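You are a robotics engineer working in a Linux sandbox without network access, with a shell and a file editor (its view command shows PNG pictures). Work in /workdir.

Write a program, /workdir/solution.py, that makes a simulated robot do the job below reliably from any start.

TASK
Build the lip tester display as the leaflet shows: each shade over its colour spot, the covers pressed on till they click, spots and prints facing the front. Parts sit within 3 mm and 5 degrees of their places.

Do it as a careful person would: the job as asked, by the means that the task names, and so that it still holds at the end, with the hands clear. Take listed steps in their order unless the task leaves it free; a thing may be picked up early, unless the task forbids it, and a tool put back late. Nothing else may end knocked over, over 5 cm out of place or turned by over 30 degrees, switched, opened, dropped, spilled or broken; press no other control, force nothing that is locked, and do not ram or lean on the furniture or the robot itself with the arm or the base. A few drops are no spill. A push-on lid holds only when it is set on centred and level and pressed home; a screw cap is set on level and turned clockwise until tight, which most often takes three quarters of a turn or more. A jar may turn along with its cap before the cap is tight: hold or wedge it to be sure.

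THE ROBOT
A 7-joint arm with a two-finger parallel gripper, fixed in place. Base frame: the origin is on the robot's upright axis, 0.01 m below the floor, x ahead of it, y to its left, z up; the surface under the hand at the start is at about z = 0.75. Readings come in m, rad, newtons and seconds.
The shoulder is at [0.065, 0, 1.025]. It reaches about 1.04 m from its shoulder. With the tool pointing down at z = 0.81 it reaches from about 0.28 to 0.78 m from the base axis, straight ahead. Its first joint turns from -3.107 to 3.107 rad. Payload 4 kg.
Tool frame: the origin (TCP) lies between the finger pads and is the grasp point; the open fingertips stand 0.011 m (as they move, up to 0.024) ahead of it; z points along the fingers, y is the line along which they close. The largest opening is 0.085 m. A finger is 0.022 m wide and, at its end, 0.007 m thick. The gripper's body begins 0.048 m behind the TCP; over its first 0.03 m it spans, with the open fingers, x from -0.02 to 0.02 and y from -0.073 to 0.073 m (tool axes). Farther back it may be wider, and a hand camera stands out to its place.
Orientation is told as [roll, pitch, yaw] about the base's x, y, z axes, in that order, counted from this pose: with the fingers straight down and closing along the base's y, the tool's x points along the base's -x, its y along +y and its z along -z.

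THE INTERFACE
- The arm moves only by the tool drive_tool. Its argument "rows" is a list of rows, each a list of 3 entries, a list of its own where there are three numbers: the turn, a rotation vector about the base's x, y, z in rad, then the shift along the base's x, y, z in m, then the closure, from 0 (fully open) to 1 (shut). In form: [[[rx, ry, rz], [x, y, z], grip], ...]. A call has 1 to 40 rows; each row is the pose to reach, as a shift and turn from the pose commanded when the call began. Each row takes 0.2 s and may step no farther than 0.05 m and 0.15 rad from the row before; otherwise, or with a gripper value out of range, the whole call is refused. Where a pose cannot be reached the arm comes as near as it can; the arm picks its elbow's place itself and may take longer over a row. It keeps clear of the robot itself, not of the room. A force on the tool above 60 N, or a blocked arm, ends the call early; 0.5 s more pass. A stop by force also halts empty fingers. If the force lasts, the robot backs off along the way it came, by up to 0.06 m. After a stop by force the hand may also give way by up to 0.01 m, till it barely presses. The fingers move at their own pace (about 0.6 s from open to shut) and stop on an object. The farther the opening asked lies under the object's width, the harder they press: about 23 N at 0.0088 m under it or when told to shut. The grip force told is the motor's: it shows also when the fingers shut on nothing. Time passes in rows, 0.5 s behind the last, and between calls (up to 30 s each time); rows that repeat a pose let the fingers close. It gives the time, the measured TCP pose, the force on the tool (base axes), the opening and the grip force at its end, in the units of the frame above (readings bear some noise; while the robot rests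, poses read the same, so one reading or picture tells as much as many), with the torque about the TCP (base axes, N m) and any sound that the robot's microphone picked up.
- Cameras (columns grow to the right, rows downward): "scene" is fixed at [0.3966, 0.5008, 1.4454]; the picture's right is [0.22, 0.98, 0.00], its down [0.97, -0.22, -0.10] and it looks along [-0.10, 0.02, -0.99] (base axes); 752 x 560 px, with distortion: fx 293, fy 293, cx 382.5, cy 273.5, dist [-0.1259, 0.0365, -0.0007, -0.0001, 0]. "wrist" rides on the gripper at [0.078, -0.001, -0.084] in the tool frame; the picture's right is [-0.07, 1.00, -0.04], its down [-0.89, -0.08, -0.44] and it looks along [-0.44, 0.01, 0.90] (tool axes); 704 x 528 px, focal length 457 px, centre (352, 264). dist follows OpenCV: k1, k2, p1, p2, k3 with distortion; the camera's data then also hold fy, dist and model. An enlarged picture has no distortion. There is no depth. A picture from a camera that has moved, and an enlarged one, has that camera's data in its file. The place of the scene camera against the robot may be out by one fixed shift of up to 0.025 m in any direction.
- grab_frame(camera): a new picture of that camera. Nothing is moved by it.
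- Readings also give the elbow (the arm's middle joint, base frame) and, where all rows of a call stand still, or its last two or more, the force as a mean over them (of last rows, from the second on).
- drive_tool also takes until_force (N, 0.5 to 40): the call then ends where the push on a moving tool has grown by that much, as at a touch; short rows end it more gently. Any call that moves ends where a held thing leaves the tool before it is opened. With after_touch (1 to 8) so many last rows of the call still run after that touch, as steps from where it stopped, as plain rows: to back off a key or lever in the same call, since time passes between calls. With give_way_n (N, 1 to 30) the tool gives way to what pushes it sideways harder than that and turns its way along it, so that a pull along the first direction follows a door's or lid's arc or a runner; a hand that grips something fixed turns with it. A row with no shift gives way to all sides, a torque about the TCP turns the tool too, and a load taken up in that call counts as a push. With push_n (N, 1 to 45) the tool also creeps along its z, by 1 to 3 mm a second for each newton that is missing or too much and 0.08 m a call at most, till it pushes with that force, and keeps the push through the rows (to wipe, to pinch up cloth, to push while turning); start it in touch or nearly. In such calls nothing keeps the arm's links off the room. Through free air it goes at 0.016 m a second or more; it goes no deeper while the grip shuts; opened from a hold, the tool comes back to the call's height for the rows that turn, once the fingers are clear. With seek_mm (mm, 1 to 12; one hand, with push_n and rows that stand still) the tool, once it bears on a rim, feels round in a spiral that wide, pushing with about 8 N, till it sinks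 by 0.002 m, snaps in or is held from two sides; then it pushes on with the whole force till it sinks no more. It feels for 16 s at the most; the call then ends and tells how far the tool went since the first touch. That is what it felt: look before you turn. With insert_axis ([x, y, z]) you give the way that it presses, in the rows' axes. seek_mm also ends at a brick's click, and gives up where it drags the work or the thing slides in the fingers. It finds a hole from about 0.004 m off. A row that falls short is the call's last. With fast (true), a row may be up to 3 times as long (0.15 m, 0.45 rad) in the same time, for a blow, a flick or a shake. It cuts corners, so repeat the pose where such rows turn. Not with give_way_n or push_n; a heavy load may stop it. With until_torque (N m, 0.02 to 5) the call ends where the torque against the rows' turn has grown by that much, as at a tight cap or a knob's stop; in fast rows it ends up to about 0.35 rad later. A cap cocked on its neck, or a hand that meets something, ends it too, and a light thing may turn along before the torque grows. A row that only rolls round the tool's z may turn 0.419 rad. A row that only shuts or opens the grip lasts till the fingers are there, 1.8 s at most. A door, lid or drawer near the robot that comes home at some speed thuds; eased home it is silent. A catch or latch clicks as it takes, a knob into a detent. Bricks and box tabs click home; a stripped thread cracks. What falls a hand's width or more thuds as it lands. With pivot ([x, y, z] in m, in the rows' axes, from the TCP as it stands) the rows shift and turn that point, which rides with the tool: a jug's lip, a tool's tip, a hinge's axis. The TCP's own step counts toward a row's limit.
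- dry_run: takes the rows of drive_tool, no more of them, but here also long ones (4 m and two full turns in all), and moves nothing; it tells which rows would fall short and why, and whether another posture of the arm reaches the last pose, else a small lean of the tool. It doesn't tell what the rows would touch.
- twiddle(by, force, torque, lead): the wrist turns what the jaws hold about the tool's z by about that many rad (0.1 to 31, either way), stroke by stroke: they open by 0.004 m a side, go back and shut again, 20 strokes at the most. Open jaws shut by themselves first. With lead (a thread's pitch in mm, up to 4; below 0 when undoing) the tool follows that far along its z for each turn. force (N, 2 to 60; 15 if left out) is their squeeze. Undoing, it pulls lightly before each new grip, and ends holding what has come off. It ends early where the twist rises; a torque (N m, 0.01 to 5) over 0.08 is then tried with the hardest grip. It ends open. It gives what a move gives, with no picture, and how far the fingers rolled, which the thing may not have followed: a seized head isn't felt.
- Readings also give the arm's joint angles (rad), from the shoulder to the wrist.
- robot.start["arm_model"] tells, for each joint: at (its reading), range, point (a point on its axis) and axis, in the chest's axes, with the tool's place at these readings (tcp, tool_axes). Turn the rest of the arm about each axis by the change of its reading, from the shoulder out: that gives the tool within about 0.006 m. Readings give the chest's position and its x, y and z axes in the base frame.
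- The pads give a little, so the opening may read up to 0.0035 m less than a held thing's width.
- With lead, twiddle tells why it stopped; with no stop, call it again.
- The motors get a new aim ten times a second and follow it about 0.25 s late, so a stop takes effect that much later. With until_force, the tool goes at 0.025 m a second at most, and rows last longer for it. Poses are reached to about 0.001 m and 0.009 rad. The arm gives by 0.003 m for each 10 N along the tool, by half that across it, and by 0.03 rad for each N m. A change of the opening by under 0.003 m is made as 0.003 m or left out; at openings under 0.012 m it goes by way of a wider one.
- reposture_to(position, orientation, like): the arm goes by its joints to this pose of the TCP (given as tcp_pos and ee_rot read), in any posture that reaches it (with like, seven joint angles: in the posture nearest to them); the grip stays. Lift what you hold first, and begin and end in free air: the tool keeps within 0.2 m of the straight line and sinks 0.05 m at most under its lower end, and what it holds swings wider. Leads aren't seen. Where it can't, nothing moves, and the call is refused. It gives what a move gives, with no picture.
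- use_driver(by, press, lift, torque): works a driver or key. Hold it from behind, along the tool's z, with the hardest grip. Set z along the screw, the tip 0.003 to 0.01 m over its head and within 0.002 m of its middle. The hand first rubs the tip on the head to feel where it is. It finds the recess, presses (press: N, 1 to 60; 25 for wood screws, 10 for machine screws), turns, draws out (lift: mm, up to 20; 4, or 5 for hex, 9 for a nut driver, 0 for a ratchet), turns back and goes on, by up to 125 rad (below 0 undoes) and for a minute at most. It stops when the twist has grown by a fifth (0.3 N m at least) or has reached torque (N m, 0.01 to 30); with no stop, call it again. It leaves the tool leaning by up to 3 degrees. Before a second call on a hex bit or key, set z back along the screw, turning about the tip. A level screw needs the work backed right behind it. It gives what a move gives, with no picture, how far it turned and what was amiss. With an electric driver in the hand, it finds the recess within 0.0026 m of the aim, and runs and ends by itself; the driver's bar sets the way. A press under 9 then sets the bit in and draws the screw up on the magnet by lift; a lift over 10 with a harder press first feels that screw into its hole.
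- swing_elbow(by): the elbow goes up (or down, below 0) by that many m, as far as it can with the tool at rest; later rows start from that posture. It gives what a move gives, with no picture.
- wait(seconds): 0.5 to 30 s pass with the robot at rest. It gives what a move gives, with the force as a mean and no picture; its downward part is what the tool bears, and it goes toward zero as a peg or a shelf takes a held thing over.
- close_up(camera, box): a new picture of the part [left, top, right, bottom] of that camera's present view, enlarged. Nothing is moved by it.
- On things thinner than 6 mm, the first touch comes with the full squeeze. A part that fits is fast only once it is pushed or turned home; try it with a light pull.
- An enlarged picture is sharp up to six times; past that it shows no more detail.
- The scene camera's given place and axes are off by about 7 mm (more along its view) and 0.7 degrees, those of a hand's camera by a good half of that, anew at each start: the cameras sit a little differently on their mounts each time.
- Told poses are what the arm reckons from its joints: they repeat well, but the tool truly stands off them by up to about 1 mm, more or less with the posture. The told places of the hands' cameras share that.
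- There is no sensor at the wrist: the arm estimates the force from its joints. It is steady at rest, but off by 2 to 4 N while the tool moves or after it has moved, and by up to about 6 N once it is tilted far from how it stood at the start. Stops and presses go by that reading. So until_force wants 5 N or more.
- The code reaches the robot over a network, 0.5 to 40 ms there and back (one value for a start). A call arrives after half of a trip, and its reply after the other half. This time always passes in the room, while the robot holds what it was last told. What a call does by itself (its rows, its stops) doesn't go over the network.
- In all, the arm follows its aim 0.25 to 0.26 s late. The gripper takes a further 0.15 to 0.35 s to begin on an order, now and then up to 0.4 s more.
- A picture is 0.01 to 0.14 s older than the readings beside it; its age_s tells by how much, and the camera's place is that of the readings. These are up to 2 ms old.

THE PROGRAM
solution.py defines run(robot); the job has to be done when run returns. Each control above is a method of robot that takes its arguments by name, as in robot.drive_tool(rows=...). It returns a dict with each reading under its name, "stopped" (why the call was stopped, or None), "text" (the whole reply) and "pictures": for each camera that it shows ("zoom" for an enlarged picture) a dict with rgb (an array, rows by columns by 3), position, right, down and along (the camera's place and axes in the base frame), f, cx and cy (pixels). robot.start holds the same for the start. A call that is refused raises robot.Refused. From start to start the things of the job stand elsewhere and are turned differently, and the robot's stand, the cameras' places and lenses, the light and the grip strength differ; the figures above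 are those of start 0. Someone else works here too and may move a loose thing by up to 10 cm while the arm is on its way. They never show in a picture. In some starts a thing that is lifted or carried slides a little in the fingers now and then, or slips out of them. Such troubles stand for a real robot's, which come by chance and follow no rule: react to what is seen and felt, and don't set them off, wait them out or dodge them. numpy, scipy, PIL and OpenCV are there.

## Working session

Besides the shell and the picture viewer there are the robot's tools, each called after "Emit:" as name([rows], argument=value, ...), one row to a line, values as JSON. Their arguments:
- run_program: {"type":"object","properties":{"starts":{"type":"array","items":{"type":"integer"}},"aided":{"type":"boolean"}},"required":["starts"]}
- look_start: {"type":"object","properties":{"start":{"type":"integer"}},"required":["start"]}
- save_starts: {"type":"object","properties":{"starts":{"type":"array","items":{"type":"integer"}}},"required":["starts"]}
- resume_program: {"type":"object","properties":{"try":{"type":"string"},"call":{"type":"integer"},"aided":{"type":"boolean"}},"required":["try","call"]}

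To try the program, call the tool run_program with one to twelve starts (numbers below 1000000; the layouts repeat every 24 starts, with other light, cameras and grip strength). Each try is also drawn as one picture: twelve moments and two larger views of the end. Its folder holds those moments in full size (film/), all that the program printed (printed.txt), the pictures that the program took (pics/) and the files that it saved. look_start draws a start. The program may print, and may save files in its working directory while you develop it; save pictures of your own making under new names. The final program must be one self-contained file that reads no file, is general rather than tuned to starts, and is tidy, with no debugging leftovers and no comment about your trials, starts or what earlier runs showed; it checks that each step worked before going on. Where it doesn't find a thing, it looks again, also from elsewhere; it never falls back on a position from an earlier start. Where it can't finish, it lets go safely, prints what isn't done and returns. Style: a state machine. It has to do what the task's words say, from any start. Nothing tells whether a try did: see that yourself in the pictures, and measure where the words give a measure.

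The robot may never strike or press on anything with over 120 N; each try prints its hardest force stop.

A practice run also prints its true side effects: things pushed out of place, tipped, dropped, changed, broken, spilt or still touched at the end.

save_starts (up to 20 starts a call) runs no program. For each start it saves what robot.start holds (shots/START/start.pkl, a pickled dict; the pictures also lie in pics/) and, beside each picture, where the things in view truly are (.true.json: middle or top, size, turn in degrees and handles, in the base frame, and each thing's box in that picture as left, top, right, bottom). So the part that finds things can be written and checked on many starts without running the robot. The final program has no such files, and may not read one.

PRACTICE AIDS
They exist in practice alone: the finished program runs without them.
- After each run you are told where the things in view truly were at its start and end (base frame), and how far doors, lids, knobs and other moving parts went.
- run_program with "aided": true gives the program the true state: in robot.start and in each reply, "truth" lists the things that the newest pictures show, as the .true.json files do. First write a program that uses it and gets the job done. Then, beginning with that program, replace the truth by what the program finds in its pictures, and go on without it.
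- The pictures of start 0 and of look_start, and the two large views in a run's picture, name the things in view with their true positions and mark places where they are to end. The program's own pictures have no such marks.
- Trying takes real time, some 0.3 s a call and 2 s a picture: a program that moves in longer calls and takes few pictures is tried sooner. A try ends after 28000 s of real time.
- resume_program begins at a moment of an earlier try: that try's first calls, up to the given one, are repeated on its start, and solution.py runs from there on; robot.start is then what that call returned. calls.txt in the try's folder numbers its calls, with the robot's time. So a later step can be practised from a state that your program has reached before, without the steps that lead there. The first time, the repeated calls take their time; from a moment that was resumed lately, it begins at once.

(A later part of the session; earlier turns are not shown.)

```bash
cd /workdir && cat src/60_arm.py src/70_scout.py
```

```text
# ---------------------------------------------------------------- the arm

class Arm:
    """Moves the tool. Rows are reckoned from the measured pose, so a short move takes up what a long one missed."""

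    def __init__(self, robot):
        self.robot, self.opening, self.sounds = robot, OPEN, []
        self.note(robot.start)

    def note(self, reply):
        self.frame = pose(reply['tcp_pos'], Rotation.from_euler('xyz', reply['ee_rot']).as_matrix() @ DOWN)
        self.gap, self.force, self.joints = reply['finger_gap'], reply['contact_force'], reply['joint angles']
        stop = reply.get('stopped') or ''
        self.dropped, self.bumped = 'left the tool' in stop, 'its limit' in stop or 'something outside' in stop
        if reply.get('heard'):
            self.sounds.append(str(reply['heard']))
        return reply

    def drive(self, frames, **options):
        """Runs through the poses and tells whether it got to the last."""
        closure = float(np.clip(1 - self.opening / OPEN, 0, 1))
        for first in range(0, len(frames), 40):
            rows = [[rotvec_of(frame @ inverse(self.frame)).tolist(), (frame - self.frame)[:3, 3].tolist(), closure]
                    for frame in frames[first:first + 40]]
            reply = self.note(self.robot.drive_tool(rows=rows, **options))
            if reply['stopped'] or 'out of reach' in reply['text']:
                return False
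        return True

    def follow(self, way, pace):
        frames = rows_along(way, pace)
        return self.drive([*frames, frames[-1]])

    def line_to(self, goal, step, **options):
        start = self.frame
        count = int(max(np.divide(apart(start, goal), (step, 0.04)))) + 1
        shift, rotvec = (goal - start)[:3, 3], rotvec_of(goal @ inverse(start))
        return self.drive([shifted(turned(start, rotvec * share, start[:3, 3]), shift * share)
                           for share in np.arange(1, count + 1) / count], **options)

    def shift(self, by, step, **options):
        return self.line_to(shifted(self.frame, by), step, **options)

    def open_to(self, gap):
        self.opening = gap
        self.drive([self.frame])

    def rest(self, seconds):
        self.note(self.robot.wait(seconds=seconds))

    def seek(self):
        self.drive([self.frame] * 2, push_n=10, seek_mm=4, insert_axis=[0, 0, -1])

    def raise_elbow(self):
        if abs(self.joints[2]) > 0.9:
            with suppress(self.robot.Refused):
                self.note(self.robot.swing_elbow(by=0.3))

    def unwind(self):
        """Takes up the plain posture, elbow up, high over the table."""
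        bearing = float(np.clip(stances_of(self.frame[None])[0, 0], 0, 1.2))
        home = frames_of(np.array([[bearing, 0.45, 0.385, 0, 0, 0]]))[0]
        angles = Rotation.from_matrix(home[:3, :3] @ DOWN).as_euler('xyz')
        self.note(self.robot.reposture_to(position=home[:3, 3].tolist(), orientation=angles.tolist(),
                                          like=[bearing, 0.33, 0, 1.3, 0, 1.5, 0]))
# ---------------------------------------------------------------- looking about

TABLE_HEIGHT = 0.745
FEW_EDGES = 30
WORK_AREA = (-0.25, -0.45), (1.0, 1.0)
SIDES = np.vstack([Z] + [compass(15) * np.sin(tilt) + Z * np.cos(tilt) for tilt in (0.25, 0.45, 0.65, 0.85)])


class Scout:
    """Carries the wrist camera about and keeps the scene up to date."""

    def __init__(self, arm):
        self.arm, self.scene, self.mount, self.held, self.held_gap = arm, None, np.eye(4), None, 0.0
        self.lens = View(arm.robot.grab_frame(camera='wrist')['pictures']['wrist'], self.mount)
        self.camera = inverse(arm.frame) @ self.lens.told
        self.views, self.at_first = [], []

    def hand(self):
        held = self.held.at(inverse(self.arm.frame) @ self.held.frame).solids() if self.held else ()
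        return Hand(max(self.arm.gap, self.arm.opening), held)

    def way_to(self, goal):
        if self.scene is None:
            return route(self.arm.frame, goal, self.hand(), [], TABLE_HEIGHT)
        return route(self.arm.frame, goal, self.hand(), self.scene.obstacles([self.held]), self.scene.floor)

    def moving(self, move, *arguments, **options):
        """Makes a move of the arm; what is held goes along."""
        start = self.arm.frame
        arrived = move(*arguments, **options)
        if self.held:
            self.held.frame = self.arm.frame @ inverse(start) @ self.held.frame
            if self.arm.dropped or self.arm.gap < 0.6 * self.held_gap:
                part, self.held = self.held, None
                self.scene.forget(part)
                raise Trouble(f'the {part.kind.name} slipped out of the fingers')
        return arrived

    def travel(self, goal):
        """Moves through free air."""
        for attempt in range(3):
            way = self.way_to(goal)
            if way is None:
                raise Trouble('there is no free way')
            arrived = self.moving(self.arm.follow, way, 0.8 if self.held or attempt else 1.0)
            if self.arm.bumped:
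                raise Bump('the hand met something on its way')
            self.moving(self.arm.raise_elbow)
            if arrived:
                return
            if attempt and not self.held:
                self.arm.unwind()
        raise OutOfReach('the arm does not get there')

    def snap(self, points=None):
        """A picture from where the hand is, enlarged about the points if any are given."""
        if points is None:
            picture = self.arm.robot.grab_frame(camera='wrist')['pictures']['wrist']
        else:
            self.lens.told = self.arm.frame @ self.camera
            pixels, size = self.lens.project(points), self.lens.size
            half = size * np.clip(((np.ptp(pixels, axis=0) + 90) / size).max(), 0.4, 1) / 2
            middle = np.clip((pixels.min(0) + pixels.max(0)) / 2, half, size - half)
            corners = np.r_[middle - half, middle + half].round(2).tolist()
            picture = self.arm.robot.close_up(camera='wrist', box=corners)['pictures']['zoom']
        return View(picture, self.mount, [solid.moved(self.arm.frame) for solid in finger_solids(self.arm.gap)])

    def aimed(self, eye, target, twist, leeway):
        """The tool pose that puts the camera at the eye, aimed at the target within a leeway that spares the arm."""
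        outward = level(heading(target - SHOULDER) + twist)
        along = unit(target - eye)
        relief = swing(along, -Z - 0.2 * outward)
        along = turn(relief * min(1, leeway / (np.linalg.norm(relief) + 1e-9))) @ along
        down = unit(np.cross(along, np.cross(outward, Z)))
        return pose(eye, np.c_[np.cross(down, along), down, along]) @ inverse(self.camera)

    def look_at(self, points, earlier=(), slant=0.5, facing=None, but=(), headroom=0.1, twist=0.0, near=0.24):
        """Takes a picture of the points from a new side, about this slant off the vertical. None if it cannot."""
        target, few = points.mean(0), points[::len(points) // 30 + 1]
        nearest = max(near, 2.3 * np.linalg.norm(points - target, axis=1).max())
        merits = -np.abs(np.arccos(SIDES[:, 2]) - slant)
        if earlier:
            known = unit([view.eye - target for view in earlier])
            merits += 2 * np.minimum(np.arccos(np.clip(SIDES @ known.T, -1, 1)).min(1), 0.7)
        if facing is not None:
            merits += np.where(SIDES @ facing > 0.3, 2 * SIDES @ facing, -np.inf)
        variants = (0, 0.2), (0.08, 0.2), (0.17, 0.2), (0.04, 0.0)
        frames = np.array([self.aimed(target + side * (nearest + extra), target, twist, leeway)
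                           for extra, leeway in variants for side in SIDES])
        merits = np.concatenate([merits - 2 * extra for extra, _ in variants]) - strain(frames)
        merits -= 0.5 * np.linalg.norm((frames - self.arm.frame)[:, :3, 3], axis=1)
        merits[frames[:, 2, 3] < self.scene.floor + headroom] = -np.inf
        past_fingers = in_sight(np.vstack([apply(frame, few) for frame in inverse(frames)]), self.camera[:3, 3],
                                [(finger_solids(self.arm.opening), 0.002)]).reshape(len(frames), -1)
        hiding = [(self.scene.solids(but) + self.scene.clutter, 0.002)]
        for index in np.nonzero(np.isfinite(merits))[0]:
            eye = (frames[index] @ self.camera)[:3, 3]
            merits[index] += 4 * (in_sight(few, eye, hiding) & past_fingers[index]).mean()
        hand, solids = self.hand(), self.scene.obstacles()
        for index in np.argsort(-merits)[:min(80, np.isfinite(merits).sum())]:
            if hand.room(frames[[index]], solids, 0.03)[0] >= 0.03 and self.way_to(frames[index]):
                with suppress(OutOfReach):
                    self.travel(frames[index])
                return self.snap(points)
        return None

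    def look_round(self, points, slants, **options):
        views = []
        for slant in slants:
            views += filter(None, [self.look_at(points, views, slant, **options)])
        return views

    def look_over(self, place, radius, slants):
        """Pictures of a patch of the table."""
        return self.look_round(np.r_[place[:2], self.scene.floor + 0.03] + radius * compass(12), slants)

    def sweep(self, radius, height, pitch, bearings):
        """Pictures from an arc about the shoulder, looking down and by the pitch outward."""
        views = []
        for outward in map(level, np.radians(bearings)):
            eye, right = np.r_[SHOULDER[:2], TABLE_HEIGHT + height] + radius * outward, np.cross(outward, Z)
            self.travel(pose(eye, turn(right * pitch) @ np.c_[right, -outward, -Z]) @ inverse(self.camera))
            views.append(self.snap())
        return views

    def survey(self, offset):
        """Pictures of the whole table from high above, this many degrees off the usual places."""
        return (self.sweep(0.46, 0.455, 0.0, np.array([80, 50, 20, -10, -35]) - offset)
                + self.sweep(0.72, 0.455, 0.0, np.arange(-25, 90, 22) - offset))

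    # ---- checking what is known

    def refit(self, part, views, slack=0.003):
        """A copy of the part fitted to the views."""
        solids = self.scene.solids([part])
        if between(part.axis, Z) > 0.08 and len(views) > 1:
            return fit_lying(part, views, solids)
        return fit_standing(part, views, solids, slack)

    def glance(self, part, least, slack=0.002, sure=0.0):
        """The part's pose, corrected by a picture from where the hand is. None if that shows it is not there."""
        views = [self.snap()]
        if edge_count(part, views, self.scene.solids([part])) < FEW_EDGES:
            return part.frame
        seen = self.refit(part, views, slack)
        return None if seen.match < least else seen.frame if seen.match > sure else part.frame

    def mid_slot(self, frame):
        """The pose of a strip in the rack, set upright in the middle of its slot: drawn out askew, it would wedge."""
        rack = self.scene.rack.at(self.glance(self.scene.rack, 0.0, 0.003, sure=0.7))
        local = inverse(rack.frame) @ frame
        middle = rack.seat(local[0, 3] / MM / rack.scale, RACK_SLOTS[0][1], 5, np.pi * (local[0, 0] < 0))
        return middle if np.less(apart(middle, frame), (0.004, 0.2)).all() else frame

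    def inspect(self, part):
        """Looks closely at a part and corrects its place. False if the pictures show that it is not there."""
        views = self.look_round(part.skin(), (0.55, 0.55) if part.upright else (0.5, 0.5, 0.3),
                                but=self.scene.group(part))
        fitted, solids = self.refit(part, views, 0.004), self.scene.solids([part])
        if fitted.match < 0.75 and part.upright and len(views) > 1:
            askew = fit_askew(part, views, solids)
            fitted = askew if askew.match > max(0.7, fitted.match + 0.12) else fitted
        hidden = edge_count(fitted, views, solids) < FEW_EDGES
        part.match, part.views = 0.0 if hidden else fitted.match, [] if part.known else views
        if part.match > FOUND:
            self.scene.move(part, fitted.frame)
        return part.match > FOUND or hidden

    def read_faces(self, part, reading):
        """Looks at a part's front and back in turn, the nearer one first. Gives its pose for each, and the reading."""
        sides, half = [part.at(part.frame), turned_over(part, Z)], part.kind.solids[0].half / MM
        for side in sorted(sides, key=lambda s: s.frame[:3, 1] @ (SHOULDER - s.centre)):
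            points = np.array([side.point(*half * (x, -1, z)) for x in np.linspace(-0.85, 0.85, 7) for z in (1.1, 2)])
            views = []
            for _ in range(2):
                views += filter(None, [self.look_at(points, views, 0.8, -side.frame[:3, 1], [part])])
                result = reading(side, views + part.views, self.scene.solids([part]))
                if result is not None:
                    yield side.frame, result
                    break

    def read_shade(self, tube):
        """The colour of a tube's body. A shiny gloss shows it best from low down."""
        views = tube.views
        if tube.kind is GLOSS and tube.upright:
            body = np.array([tube.point(*level(z) * 9 + Z * z) for z in range(25, 50)])
            low_views = self.look_round(body, (0.85,), but=[tube])
            views = low_views if self.refit(tube, low_views, 0.002).match > 0.4 else views
        shade = side_colour(tube, views, self.scene.solids([tube]), *(28, 49) if tube.kind is GLOSS else (6, 24))
        return shade if tube.upright or shade is None else self.standing_shade(tube, shade)

    def standing_shade(self, tube, seen):
        """A fallen tube catches more light. This is its shade as first seen: the nearest that no other tube has."""
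        shades, others = ([part.colour for part in parts
                           if part.kind is tube.kind and part is not tube and part.colour is not None]
                          for parts in (self.at_first, self.scene.parts))
        claimed = pair_shades(others, shades)[0] if 0 < len(others) < len(shades) else range(len(others))
        return min((shade for index, shade in enumerate(shades) if index not in claimed),
                   key=lambda shade: np.linalg.norm(tint(shade) - tint(seen)), default=seen)

    def study(self, part):
        """Finds out which way round a part stands, and its shade or those of its spots."""
        about = pose(axes=turn(Z * np.pi))
        if part.kind in (LIPSTICK, GLOSS):
            part.colour = self.read_shade(part)
            part.known = part.colour is not None
        elif part.kind in (PANEL, TRAY):
            sides = [fit(part.at(frame), part.views, resting(part, 0.001), self.scene.solids([part]), 0.002)
                     for frame in (part.frame, part.frame @ about)]
            part.frame = best_of(sides).frame
            part.known = abs(sides[0].match - sides[1].match) > 0.1
        elif part.kind in BARS:
            for frame, spots in self.read_faces(part, spot_colours):
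                part.frame, part.colour, part.known = frame if spots else frame @ about, spots or None, True
                if spots:
                    break
        elif part.kind in CARDS:
            for frame, printed in self.read_faces(part, printed_poses):
                if printed or part.upright:
                    part.frame, part.known = printed[0] if printed else frame @ about, True
                    break
        part.views = []

    def study_new(self):
        """Studies what has just been found, now that it is known what may hide it."""
        for part in self.scene.parts:
            if part.views and not part.known:
                self.study(part)
            part.views = []

    # ---- finding things

    def find_base(self):
        """Finds the base, and by it the table's height, the size of the kit and how the camera sits."""
        chart, yaws = Chart(self.views, *WORK_AREA, 0.004), np.radians(np.arange(0, 360, 3))
        base = best_of(chart.search(Part(BASE, pose(Z * TABLE_HEIGHT), scale), yaws, 1)[0]
                       for scale in (0.94, 0.98, 1.02, 1.06))
        ways, self.scene = resting(base, 0.01, 0.01), Scene(base)
        views = self.views + self.look_round(base.skin(), (0.0, 0.65, 0.65, 0.65), but=[base], headroom=0.27)
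        mount = np.eye(4)
        for reach in (0.016, 0.016, 0.012, 0.003):
            trials = []
            for yaw in (0, np.pi):
                self.mount[:] = mount
                side = fit(base.at(base.seat(0, 0, 0, yaw)), views, ways, reach=reach, sizing=0.03, mounting=1)
                trials.append((side, self.mount.copy()))
            base, mount = max(trials, key=lambda trial: trial[0].match)
        self.mount[:] = mount if base.match >= 0.65 else np.eye(4)
        if base.match < 0.65:
            raise Trouble('the display base was not found')
        self.scene, self.views = Scene(base), views

    def calibrate(self):
        """Refines the camera's mount with near pictures of the base, taken with the hand turned this way and that."""
        scene, base, views = self.scene, self.scene.base, list(self.views)
        for twist, share in ((-1.5, 1.0), (-1.5, 0.3), (0.0, 0.3), (1.5, 0.3), (1.5, 1.0)):
            points = base.centre + share * (base.skin() - base.centre)
            views += self.look_round(points, (0.3,), but=[base], twist=twist, near=0.17)
        for reach in (0.004, 0.002):
            fit(base, views, resting(base, 0.01, 0.01), scene.solids([base]), reach, sizing=0.03, mounting=1)
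        for part in scene.parts[1:]:
            part.frame, part.scale = shifted(part.frame, Z * (base.frame[2, 3] - scene.floor)), base.scale
        scene.floor, scene.scale = base.frame[2, 3], base.scale

    def find_large(self):
        """Finds the rack with what stands in it, the tray and the bars."""
        scene, chart = self.scene, Chart(self.views, *WORK_AREA, 0.004)
        for guess in scene.standing(FULL_RACK, chart, 4):
            extent = np.vstack([guess.skin(), guess.skin() + Z * 0.15])
            views = self.look_round(extent, (0.5, 0.6), headroom=0.27)
            near = Chart(self.views + views, guess.centre - 0.2, guess.centre + 0.2, 0.003)
            found = scene.standing(FULL_RACK, near, 3)
            if found and found[0].match > 0.68:
                break
        else:
            raise Trouble('the rack was not found')
        rack = scene.add(Part(RACK, found[0].frame, scene.scale))
        for kind, y, yaw in RACK_SLOTS:
            scene.add(Part(kind, rack.seat(0, y, 5, yaw), scene.scale), rack).views = near.views
        self.views = near.views
        if not scene.adopt(scene.standing(TRAY, chart, 3), 1):
            raise Trouble('the tray was not found')
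        bars = scene.adopt(scene.standing(LIPSTICK_BAR, chart, 3)
                           + scene.standing(GLOSS_BAR, chart, 3), 2)
        self.find_cartons(self.views)
        self.calibrate()
        for part in [rack, *scene.all(TRAY), *bars]:
            self.inspect(part)
        marks = np.array([whiteness(bar, scene.solids([bar])) for bar in bars])
        for bar, mark in zip(bars, marks):
            bar.kind = LIPSTICK_BAR if mark > marks.sum() - mark else GLOSS_BAR
        self.study_new()

    def find_leaflets(self, views):
        floor = self.scene.floor
        self.scene.clutter = list(filter(None, (board_through(heap, floor) for heap in heaps_in(views, (), floor))))

    def find_cartons(self, views):
        scene = self.scene
        heaps = heaps_in(views, scene.solids() + scene.leaflets, scene.floor)
        scene.clutter = scene.leaflets + list(filter(None, (carton_under(heap, scene.floor) for heap in heaps)))

    def find(self, kind, views, low, high, sure=0.72):
        """Searches the views for missing things of a kind, and looks closely at each that seems to be one."""
        scene, chart = self.scene, Chart(views, low, high, 0.002 if kind.tubes else 0.003, self.scene.leaflets)
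        count = 100 if kind is LIPSTICK else 20 if kind.tubes else 5
        for search in (partial(scene.standing, count=count), scene.tumbled):
            refuted = []
            for part in search(kind, chart) if scene.lacks(kind) else ():
                if not scene.lacks(kind) or len(refuted) == 3:
                    break
                likely = part.match > sure - 0.34 and all(np.linalg.norm(part.centre - p) > 0.008 for p in refuted)
                if likely and not scene.taken(part, scene.solids()) and not self.confirm(part, sure):
                    refuted.append(part.centre)

    def mistaken(self, part):
        """Whether this is the other bar, or a thing that lay here while all parts of its kind stood elsewhere."""
        scene = self.scene
        if part.kind in BARS and sum(other.kind in BARS for other in scene.parts) == 1:
            return (whiteness(part, scene.solids([part])) > 0) != (part.kind is LIPSTICK_BAR)
        elsewhere = [other for other in self.at_first
                     if other.kind is part.kind and np.linalg.norm(other.centre - part.centre) > 0.02]
        solids = [solid for other in self.at_first for solid in other.solids()]
        return (len(elsewhere) == STOCK[part.kind]
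                and agreement(part, visible_edges(part, self.views, solids)) > 0.55 * part.match)

    def confirm(self, part, sure):
        """Adds a missing part to the scene if a close look bears out that it is there."""
        scene = self.scene
        if scene.lacks(part.kind):
            self.inspect(scene.add(part, part.holder or scene.holder_of(part)))
            others = scene.solids([part, part.holder] if part.upright else [part])
            if part.match > sure and not (self.mistaken(part) or scene.taken(part, others)):
                scene.missed.pop(part.kind, None)
            else:
                scene.forget(part)
        return part in scene.parts

    def follow(self, holder, views):
        """Finds the base, the rack or the tray again near where it was."""
        scene = self.scene
        chart = Chart(views, holder.centre - 0.3, holder.centre + 0.3, 0.003)
        model = holder.at(pose(Z * scene.floor, holder.frame[:3, :3]))
        guesses, trials = [holder] + chart.search(model, np.radians(np.arange(-60, 61, 2)), 3), []
        for frame in [guess.frame for guess in guesses]:
            scene.move(holder, frame)
            trials.append(self.refit(holder, views, 0.006))
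        best = best_of(trials)
        scene.move(holder, (best if best.match > max(FOUND, trials[0].match + 0.05) else trials[0]).frame)

    def review(self, views):
        """Holds what is known against new pictures: follows holders that moved and forgets parts that are gone."""
        scene = self.scene
        shown = [part for part in scene.parts
                 if any(view.frames(part.skin()).mean() > 0.7 for view in views)]
        for part in shown:
            if part.kind not in STOCK:
                self.follow(part, views)
        bearing = [part.holder for part in scene.parts]
        if any(part.kind in BARS and part.holder is scene.base for part in scene.parts):
            bearing += scene.all(PANEL)
        for part in shown:
            if part.kind in STOCK and part not in bearing and visible_edges(part, views, scene.solids([part])):
                if self.refit(part, views).match < FOUND and not self.inspect(part):
                    scene.miss(part)
```

```bash
cd /workdir && cat src/50_plan.py
```

```text
# ---------------------------------------------------------------- reach and room

SHOULDER = np.array([0.06, 0.0, 1.025])
UPPER_ARM, FOREARM, HAND_LENGTH = 0.421, 0.314, 0.31
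DOWN = np.diag([-1.0, 1.0, -1.0])
LOOSE_HEIGHT = 0.1


def turns(rotvecs):
    return Rotation.from_rotvec(rotvecs).as_matrix()


def stances_of(frames):
    """Tool poses as the wrist's bearing, radius and height from the shoulder, the tool's lean (2) and its twist."""
    wrist = frames[:, :3, 3] - HAND_LENGTH * frames[:, :3, 2] - SHOULDER
    bearing = heading(wrist.T)
    local = turns(-np.outer(bearing, Z)) @ frames[:, :3, :3]
    lean = unit(np.cross(-Z, local[:, :, 2])) * np.arccos(np.clip(-local[:, 2:, 2], -1, 1))
    twist = heading((turns(-lean) @ local)[:, :, 0].T)
    return np.c_[bearing, np.hypot(wrist[:, 0], wrist[:, 1]), wrist[:, 2], lean[:, :2], twist]


def frames_of(stances):
    frames, bearing = np.tile(np.eye(4), (len(stances), 1, 1)), turns(stances[:, :1] * Z)
    frames[:, :3, :3] = bearing @ turns(stances[:, 3:] * [1, 1, 0]) @ turns((stances[:, 5:] + np.pi) * Z) @ DOWN
    frames[:, :3, 3] = (SHOULDER + bearing[:, :, 0] * stances[:, 1:2] + stances[:, 2:3] * Z
                        + HAND_LENGTH * frames[:, :3, 2])
    return frames


def forearms(frames):
    """The wrists' places and the forearms' directions, with the elbow up."""
    wrist = frames[:, :3, 3] - HAND_LENGTH * frames[:, :3, 2]
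    span, out = np.linalg.norm(wrist - SHOULDER, axis=1, keepdims=True), unit(wrist - SHOULDER)
    cosine = np.clip((FOREARM ** 2 + span ** 2 - UPPER_ARM ** 2) / (2 * FOREARM * span), -1, 1)
    return wrist, cosine * out - np.sqrt(1 - cosine ** 2) * unit(Z - out[:, 2:] * out)


def strain(frames):
    """How near to its limits the arm comes at each pose: 0 is at ease, infinity is out of reach."""
    bearing, radius, height, _, _, twist = stances_of(frames).T
    forearm = forearms(frames)[1]
    in_tool = np.einsum('nij,ni->nj', frames[:, :3, :3], forearm)
    sideways = np.c_[-np.sin(bearing), np.cos(bearing), 0 * bearing]
    roll = np.arctan2((frames[:, :3, 2] * sideways).sum(1), (frames[:, :3, 2] * np.cross(sideways, forearm)).sum(1))
    bend = np.arccos(np.clip(in_tool[:, 2], -1, 1))
    last_joint = twist + wrap(heading(in_tool.T) - twist)
    span = np.hypot(radius, height)
    limits = [(span, 0.69, 0.729), (span, 0.31, 0.265), (radius, 0.28, 0.2), (height, -0.02, -0.12),
              (np.abs(bearing), 1.45, 1.85), (bend, 1.7, 1.95), (bend, 0.4, 0.12), (np.abs(roll), 0.7, 1.9),
              (np.abs(last_joint), 2.1, 2.8)]
    excess = np.array([np.maximum((value - easy) / (limit - easy), 0) for value, easy, limit in limits])
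    return np.where(excess.max(0) > 1, np.inf, (excess ** 2).sum(0) + 0.05 * np.abs(twist))


class Hand:
    """Points all over the hand at one opening, with the solids that it holds, in the tool frame."""

    def __init__(self, gap, held=()):
        fingers = finger_solids(gap)
        groups = [(fingers[:4], 0.005, 0.0), (fingers[4:], 0.007, 0.001), (HAND_BODY, 0.012, 0.004), (held, 0.008, 0.0)]
        pieces = [(solid, solid.surface(step), margin) for solids, step, margin in groups for solid in solids]
        self.centres = np.array([solid.centre for solid, _, _ in pieces])
        self.radii = np.array([solid.radius + margin for solid, _, margin in pieces])
        self.points = np.vstack([points for _, points, _ in pieces])
        self.piece = np.repeat(np.arange(len(pieces)), [len(points) for _, points, _ in pieces])
        self.margins = np.array([margin for _, _, margin in pieces])[self.piece]

    def lowest(self, frame):
        return apply(frame, self.points)[:, 2].min()

    def room(self, frames, solids, enough):
        """How far hand and forearm keep from the solids at each pose, counted up to what is enough."""
        axes, origins = frames[:, :3, :3].transpose(0, 2, 1), frames[:, None, :3, 3]
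        wrist, forearm = forearms(frames)
        arm = wrist[:, None] - forearm[:, None] * np.linspace(0, 0.25, 6)[:, None]
        balls = np.hstack([arm, self.centres @ axes + origins])
        points, room = self.points @ axes + origins, np.full(len(frames), enough)
        for solid in solids:
            distance = solid.distance(balls)
            room = np.minimum(room, distance[:, :6].min(1) - 0.065)
            near = (distance[:, 6:] - self.radii < room[:, None]) & (room[:, None] > -0.005)
            if near.any():
                which, point = np.nonzero(near[:, self.piece])
                np.minimum.at(room, which, solid.distance(points[which, point]) - self.margins[point])
        return room


empty_hand = lru_cache(64)(Hand)


def rows_along(stances, pace):
    """Poses a row apart through the stances: gently at the start, at the end and near the robot's own pole."""
    fine = np.vstack([np.linspace(a, b, 20) for a, b in zip(stances, stances[1:])])
    frames = frames_of(fine)
    steps = [max(np.divide(apart(a, b), (0.044, 0.13))) / pace for a, b in zip(frames, frames[1:])]
    progress = np.r_[0, np.cumsum(steps * np.interp(fine[1:, 0], (1.35, 1.6), (1, 2)))]
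    count = int(progress[-1]) + 3
    speed = np.minimum(np.minimum(np.arange(count), np.arange(count)[::-1]) + 1, 3)
    marks = np.cumsum(speed) / speed.sum() * progress[-1]
    return frames_of(np.array([np.interp(marks, progress, column) for column in fine.T]).T)


def raised(stance, height):
    height = min(height, 0.55)
    return np.r_[stance[0], min(stance[1], np.sqrt(0.72 ** 2 - height ** 2)), height, stance[3:]]


def route(start, goal, hand, solids, floor):
    """Stances that lead from one pose to another in reach and clear of everything, or None."""
    frames = np.array([start, goal])
    ends, room = stances_of(frames), hand.room(frames, solids, 0.02)

    def free(way):
        path = rows_along(way, 0.5)
        away = np.linalg.norm(path[:, None, :3, 3] - frames[:, :3, 3], axis=2)
        needed = np.minimum((np.minimum(room - 0.002, 0.01) + 0.05 * away).min(1), 0.018)
        return (np.isfinite(strain(path)[away[:, 0] > 0.02]).all()
                and all((hand.room(path[i::3], solids, 0.02) >= needed[i::3]).all() for i in range(3)))

    def climb(end):
        top = np.r_[min(end[0], 1.4), 0.46, 0.5, 0, 0, np.clip(end[5], -2.6, 2.6)]
        steps = np.random.default_rng(0).normal(size=(80, 6)) * [0.2, 0.08, 0.08, 0.15, 0.2, 0.2]
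        exits = (raised(end + step, end[2] + step[2] + 0.08) for step in steps * np.linspace(0, 1.5, 80)[:, None])
        return next((way for way in ([end, exit_, top] for exit_ in exits) if free(way)), None)

    if np.linalg.norm((start - goal)[:2, 3]) < 0.03 and apart(start, goal)[1] < 0.3 and free(ends):
        return list(ends)
    least = ends[:, 2] + np.maximum([floor + LOOSE_HEIGHT - hand.lowest(frame) for frame in frames], 0)
    for height in np.arange(min(least.min(), 0.5), 0.56, 0.04):
        way = [ends[0], *[raised(end, max(own, height)) for end, own in zip(ends, least)], ends[1]]
        if free(way):
            return way
    up = climb(ends[0])
    down = up and climb(ends[1])
    return down and up + down[::-1]


# ---------------------------------------------------------------- grasps

HOVER = 0.055
SPINS = np.array([pose(axes=turn(Z * angle)) for angle in np.radians(np.arange(0, 360, 15))])
TILTS = np.radians([0] + [side * tilt for tilt in (5, 10, 16, 24, 32, 40, 48, 56, 64) for side in (-1, 1)])

# Where a kind may be held: the closing axis, the width, places (x, y), heights of the fingertips' lowest corner
# (the best first) and a cost.
HOLDS = {
    PANEL: [(Y, 47, [(0, 21.5)], (52, 60), 0.0), (X, 8, [(0, 18)], (54, 64), 0.1)],
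    HEADER: [(Y, 5, [(0, 0)], (170, 180), 0.0), (Y, 5, [(-25, 0), (25, 0)], (170, 180), 0.8)],
    STRIP: [(Y, 4, [(x, 0) for x in (0, -20, 20, -40, 40, -48, -54, -59)], (24, 27, 30), 0.0)],
    LIPSTICK: [(Y, 21, [(0, 0)], (16, 18.5, 21, 5, -5), 0.0)],
    GLOSS: [(Y, 18, [(0, 0)], (52, 62, 36, 20), 0.0)],
    COVER: [(Y, 21, [(0, 0)], (24, 31, 14, 3, -6), 0.0)],
    CUP: [(Y, 28, [(0, 0)], (28, 34, 40, 14), 0.0)],
    **{bar: [(Y, 38, [(x, 0) for x in (0, -20, 20, -40, 40, -60, 60)], (2.5,), 0.0)] for bar in BARS},
}
LEANS = {STRIP: (X * 0.13, X * 0.16, X * 0.19), CUP: (Y * 0.13, Y * -0.13)}

# A pose of the tool in a part's frame, the part's width there and how awkward it is.
Grip = namedtuple('Grip', 'frame width cost')


def tilted_tool(closing, tilt):
    ahead = turn(closing * tilt) @ -Z
    return np.c_[np.cross(closing, ahead), closing, ahead]


def holds_on(part):
    """The frame within the part in which its holds are told, and these. A rolled block is held across as it lies."""
    if not part.roll:
        return np.eye(4), HOLDS[part.kind]
    block, axes = part.kind.solids[0], turn(X * part.roll)
    _, width, height = np.abs(block.half @ axes) * 2 / MM
    return (pose((block.centre - axes[:, 2] * height / 2 * MM) * part.scale, axes),
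            [(Y, width, [(x, 0) for x in (0, -20, 20, -40, 40)], (max(height / 8, height - 26),), 0.0)])


def grips_on(part):
    """The ways to hold a part. A fallen panel is so thin that tilted fingers take it with their tips' corners."""
    (rest, holds), from_top = holds_on(part), part.upright or part.roll
    bites, tilts = (0.006,) if part.kind in BARS else (0.01,), TILTS
    if not from_top:
        bites, tilts = (0.008, 0.004, 0.0), np.r_[TILTS, np.radians([-110, -90, -75, 75, 90, 110])]
    for axis, width, places, lows, cost in holds:
        width, sides = width * MM * part.scale, (1,) if part.kind.tubes else (1, -1)
        for place, (rank, low), tilt, side, bite in itertools.product(places, enumerate(lows), tilts, sides, bites):
            axes, shallowness = tilted_tool(axis * side, tilt), 40 * (bites[0] - bite)
            if part.kind is PANEL and not from_top and abs(tilt) > 0.5:
                bite -= 0.011 / abs(np.tan(tilt))
            pad = np.r_[place, low] * MM * part.scale + Z * (bite * np.cos(tilt) + 0.011 * abs(np.sin(tilt)))
            slant = abs(tilt) if from_top else abs(abs(tilt) - QUARTER) / 2
            yield Grip(rest @ pose(pad - axes[:, 2] * (tip_reach(width) - bite), axes), width,
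                       cost + 0.2 * rank + slant + slant ** 2 + (place[0] / 50) ** 2 + shallowness)


def ease(frames):
    """The strain of going straight down to each pose."""
    return np.maximum(strain(frames), strain(pose(Z * HOVER) @ frames))


def crowding(frames, hand, solids, least=0.0008):
    """How tight it is for the hand at each pose; infinite where it would touch something."""
    room, around = hand.room(frames, solids, 0.003), hand.room(pose(Z * 0.008) @ frames, solids, 0.01)
    return np.where(room < least, np.inf, (1 - room / 0.003) ** 2 + (1 - around / 0.01) ** 2)


def pose_costs(frames, hand, solids, **options):
    """How awkward it is to go straight down to each pose; infinite where it cannot be done."""
    costs = ease(frames)
    reached = np.isfinite(costs)
    if reached.any():
        costs[reached] += crowding(frames[reached], hand, solids, **options)
    return costs


def spun(kind, frame):
    """The poses of a part that come to the same: a round one may be turned about its axis."""
    return frame @ (SPINS if kind.tubes else SPINS[:1])


def releases(part, seat):
    """The poses in which a part may be let go at a seat. Some may lean in their opening's mouth and slide home."""
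    leaning = [seat @ pose(Z * 0.011 * part.scale, turn(lean)) for lean in LEANS.get(part.kind, ())]
    return np.vstack([spun(part.kind, frame) for frame in (seat, *leaning)])


def opening_at(frame, width, solids):
    """The widest opening about a part at which the fingers keep clear."""
    gaps = [width + extra for extra in (0.016, 0.012, 0.009, 0.006)]
    rooms = [empty_hand(gap).room(shifted(frame, Z * 0.002)[None], solids, 0.004)[0] for gap in gaps]
    return next(gap for gap, room in zip(gaps, rooms) if room >= min(max(rooms) - 0.0003, (gap - width) / 3))


Transfer = namedtuple('Transfer', 'cost part grip pick release')


def hand_with(part, grip):
    return Hand(grip.width, part.at(inverse(grip.frame)).solids())


def plan_release(part, grip, seat, solids, **options):
    """The cost and pose of the best way to let a part go at a seat."""
    frames = releases(part, seat)
    costs = pose_costs(frames @ grip.frame, empty_hand(grip.width + 0.006), solids, **options)
    costs += 3 * np.linalg.norm(frames[:, :3, 2] - seat[:3, 2], axis=1)
    return costs.min(), frames[costs.argmin()]


def plan_transfer(part, seat, solids, floor):
    """The least awkward transfer of a part to a seat among the solids, or None."""
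    grips, found = list(grips_on(part)), []
    bounds = np.array([grip.cost for grip in grips])
    for frames in (spun(part.kind, part.frame), releases(part, seat)):
        bounds += ease(np.vstack([frames @ grip.frame for grip in grips])).reshape(len(grips), -1).min(1)
    for index in np.argsort(bounds):
        if bounds[index] >= min([transfer.cost + 0.2 for transfer in found], default=np.inf):
            break
        grip = grips[index]
        picks, hand = spun(part.kind, part.frame) @ grip.frame, empty_hand(grip.width + 0.006)
        if hand.room(picks[:1], part.solids(), 0.003)[0] > 0.001:
            costs = pose_costs(picks, hand, solids)
            cost, release = plan_release(part, grip, seat, solids) if np.isfinite(costs).any() else (np.inf, None)
            if np.isfinite(cost):
                found.append(Transfer(grip.cost + costs.min() + cost, part, grip, picks[costs.argmin()], release))
    for transfer in sorted(found, key=lambda transfer: transfer.cost)[:6]:
        ends = pose(Z * HOVER) @ [transfer.pick, transfer.release @ transfer.grip.frame]
        if route(*ends, hand_with(part, transfer.grip), solids, floor):
            return transfer
    return None


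def way_out(part, grip, solids):
    """The shortest level shift after which a held part rises clear of the solids."""
    hand, skin = empty_hand(grip.width), part.skin() + Z * 0.003
    column = np.vstack([skin + Z * rise for rise in np.arange(0.006, HOVER, 0.006)])

    def clear(shift):
        steps = np.linspace(0.25, 1, 4)[:, None] * shift
        points = np.vstack([column + shift, *(skin + step for step in steps)])
        frames = np.array([shifted(part.frame @ grip.frame, step + Z * 0.003) for step in steps])
        return min(solid.distance(points).min() for solid in solids) > 0 and hand.room(frames, solids, 0.003).min() > 0

    shifts = [0 * Z] + [way * length for length in (0.01, 0.02, 0.03, 0.04) for way in compass(24)]
    return next((shift for shift in shifts if clear(shift) and clear(0.7 * shift)), shifts[0])


def touches(point):
    """Tool poses in which the shut fingertips rest on a point, and how awkward each is."""
    frames = []
    for tilt in np.linspace(-0.3, 0.3, 7):
        axes = tilted_tool(Y, tilt)
        corner = np.array([-0.009 * np.sign(round(axes[2, 0], 6)), 0, tip_reach(0)])
        frames.append(pose(point) @ SPINS @ pose(-axes @ corner, axes))
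    frames = np.vstack(frames)
    return frames, 30 * (1 + frames[:, 2, 2])


def plan_press(part, solids):
    """The pose in which the shut fingertips rest on the top of a standing tube, or None."""
    frames, costs = touches(part.point(0, 0, part.kind.height / MM))
    costs += pose_costs(frames, empty_hand(0), solids)
    return frames[costs.argmin()] if np.isfinite(costs).any() else None


# The tool's pose on top of a part, the shift of the fingertips and that of the part.
Drag = namedtuple('Drag', 'part frame shift travel')


def plan_drag(part, solids):
    """The drag with the fingertips that gets a part clearest of its neighbours, or None. A lying tube rolls."""
    skin, hand = part.skin(), empty_hand(0)

    def room(travel):
        distance = np.min([solid.distance(skin + travel) for solid in solids[:-1]], axis=0).clip(None, 0.05)
        return distance.min() + distance.mean() - 0.3 * max(np.linalg.norm((part.centre + travel)[:2]), 0.68)

    shifts = 0.026 * compass(24)
    travels = [(shift + part.axis * (shift @ part.axis)) / 2 if part.kind.tubes else shift for shift in shifts]
    frames, costs = touches(np.r_[part.centre[:2], skin[:, 2].max()])
    costs += pose_costs(frames, hand, solids)
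    for shift, travel in sorted(zip(shifts, travels), key=lambda pair: -room(pair[1])):
        total = costs + pose_costs(pose(shift) @ frames, hand, solids) - np.abs(frames[:, :3, 0] @ unit(shift))
        if room(travel) > room(0) + 0.002 and np.isfinite(total).any():
            return Drag(part, frames[total.argmin()], shift, travel)
    return None


# ---------------------------------------------------------------- sliding a holder

SLIDE_GAP, SLIDE_STEP = 0.072, 0.01
HOPELESS = 10

# The tool's poses, a step apart, with the sides of its open fingers against a holder or a part in it.
Slide = namedtuple('Slide', 'holder frames')


def finger_rests(part, side):
    """Tool poses with both open fingers just clear of the front (-1) or the back (1) of a part."""
    _, depth, height = part.kind.solids[0].half * part.scale
    for flip, tilt in itertools.product((1, -1), np.radians(np.arange(-36, 37, 6))):
        axes = tilted_tool(X * flip, tilt)
        outward = axes[:, 0] * np.sign(axes[1, 0] * side)
        hooked = axes[1, 2] * side > 0
        bite = 0.012 if hooked else 0.008
        corner = np.array([0, side * (depth + 0.003 + hooked * bite * abs(np.tan(tilt))), 2 * height - bite])
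        yield part.frame @ pose(corner + 0.011 * outward - tip_reach(SLIDE_GAP) * axes[:, 2], axes)


def plan_slide(holder, handle, side, drawback, steps, scene):
    """The best slide of a holder by one side of a handle, or None if none is worth it.

    The drawback is a function of the holder's motion. Paths are arcs along which two fingers push without slipping.
    """
    others, hand, found = scene.obstacles(scene.group(holder)), empty_hand(SLIDE_GAP), []
    skin, ahead = holder.skin()[::3], -side * handle.frame[:3, 1]

    def room(motion):
        return min(solid.distance(apply(motion, skin)).min() for solid in others[:-1])

    needed = min(room(np.eye(4)) - 0.001, 0.015)
    for skew, curve in itertools.product((0, -0.2, 0.2, -0.4, 0.4), (0, -1.2, 1.2, -2.4, 2.4)):
        step = shifted(turned(np.eye(4), Z * curve * SLIDE_STEP, holder.centre), turn(Z * skew) @ ahead * SLIDE_STEP)
        path = [np.eye(4)]
        while len(path) <= steps and room(path[-1] @ step) > needed:
            path = path + [path[-1] @ step]
            found.append((drawback(path[-1]) + 0.5 + 0.04 * len(path) * (1 + abs(skew) + abs(curve) / 6), path))
    rests = np.array(list(finger_rests(handle, side)))
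    first = pose_costs(rests, hand, scene.obstacles()) + 2 * (1 + rests[:, 2, 2])
    for cost, path in sorted(found, key=lambda entry: entry[0])[:40]:
        costs = first + pose_costs(path[-1] @ rests, hand, others)
        if cost < drawback(np.eye(4)) and np.isfinite(costs).any():
            return Slide(holder, np.array(path) @ rests[costs.argmin()])
    return None


def reach_drawback(demands, motion):
    """Each demand is tool poses that ride with a holder and their costs; one pose of each has to be in reach."""
    return sum(np.min(costs + ease(motion @ frames), initial=HOPELESS) for frames, costs in demands)


def pick_demand(part, seat, solids):
    grips = list(grips_on(part))
    return (np.array([part.frame @ grip.frame for grip in grips]),
            np.array([grip.cost + plan_release(part, grip, seat, solids)[0] for grip in grips]))


def seat_demand(part, solids):
    grips = [grip for grip in grips_on(part) if grip.cost < 2.5]
    frames = np.vstack([releases(part, part.frame) @ grip.frame for grip in grips])
    costs = np.repeat([grip.cost for grip in grips], len(frames) // len(grips))
    return frames, costs + crowding(frames, empty_hand(grips[0].width + 0.006), solids)
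```

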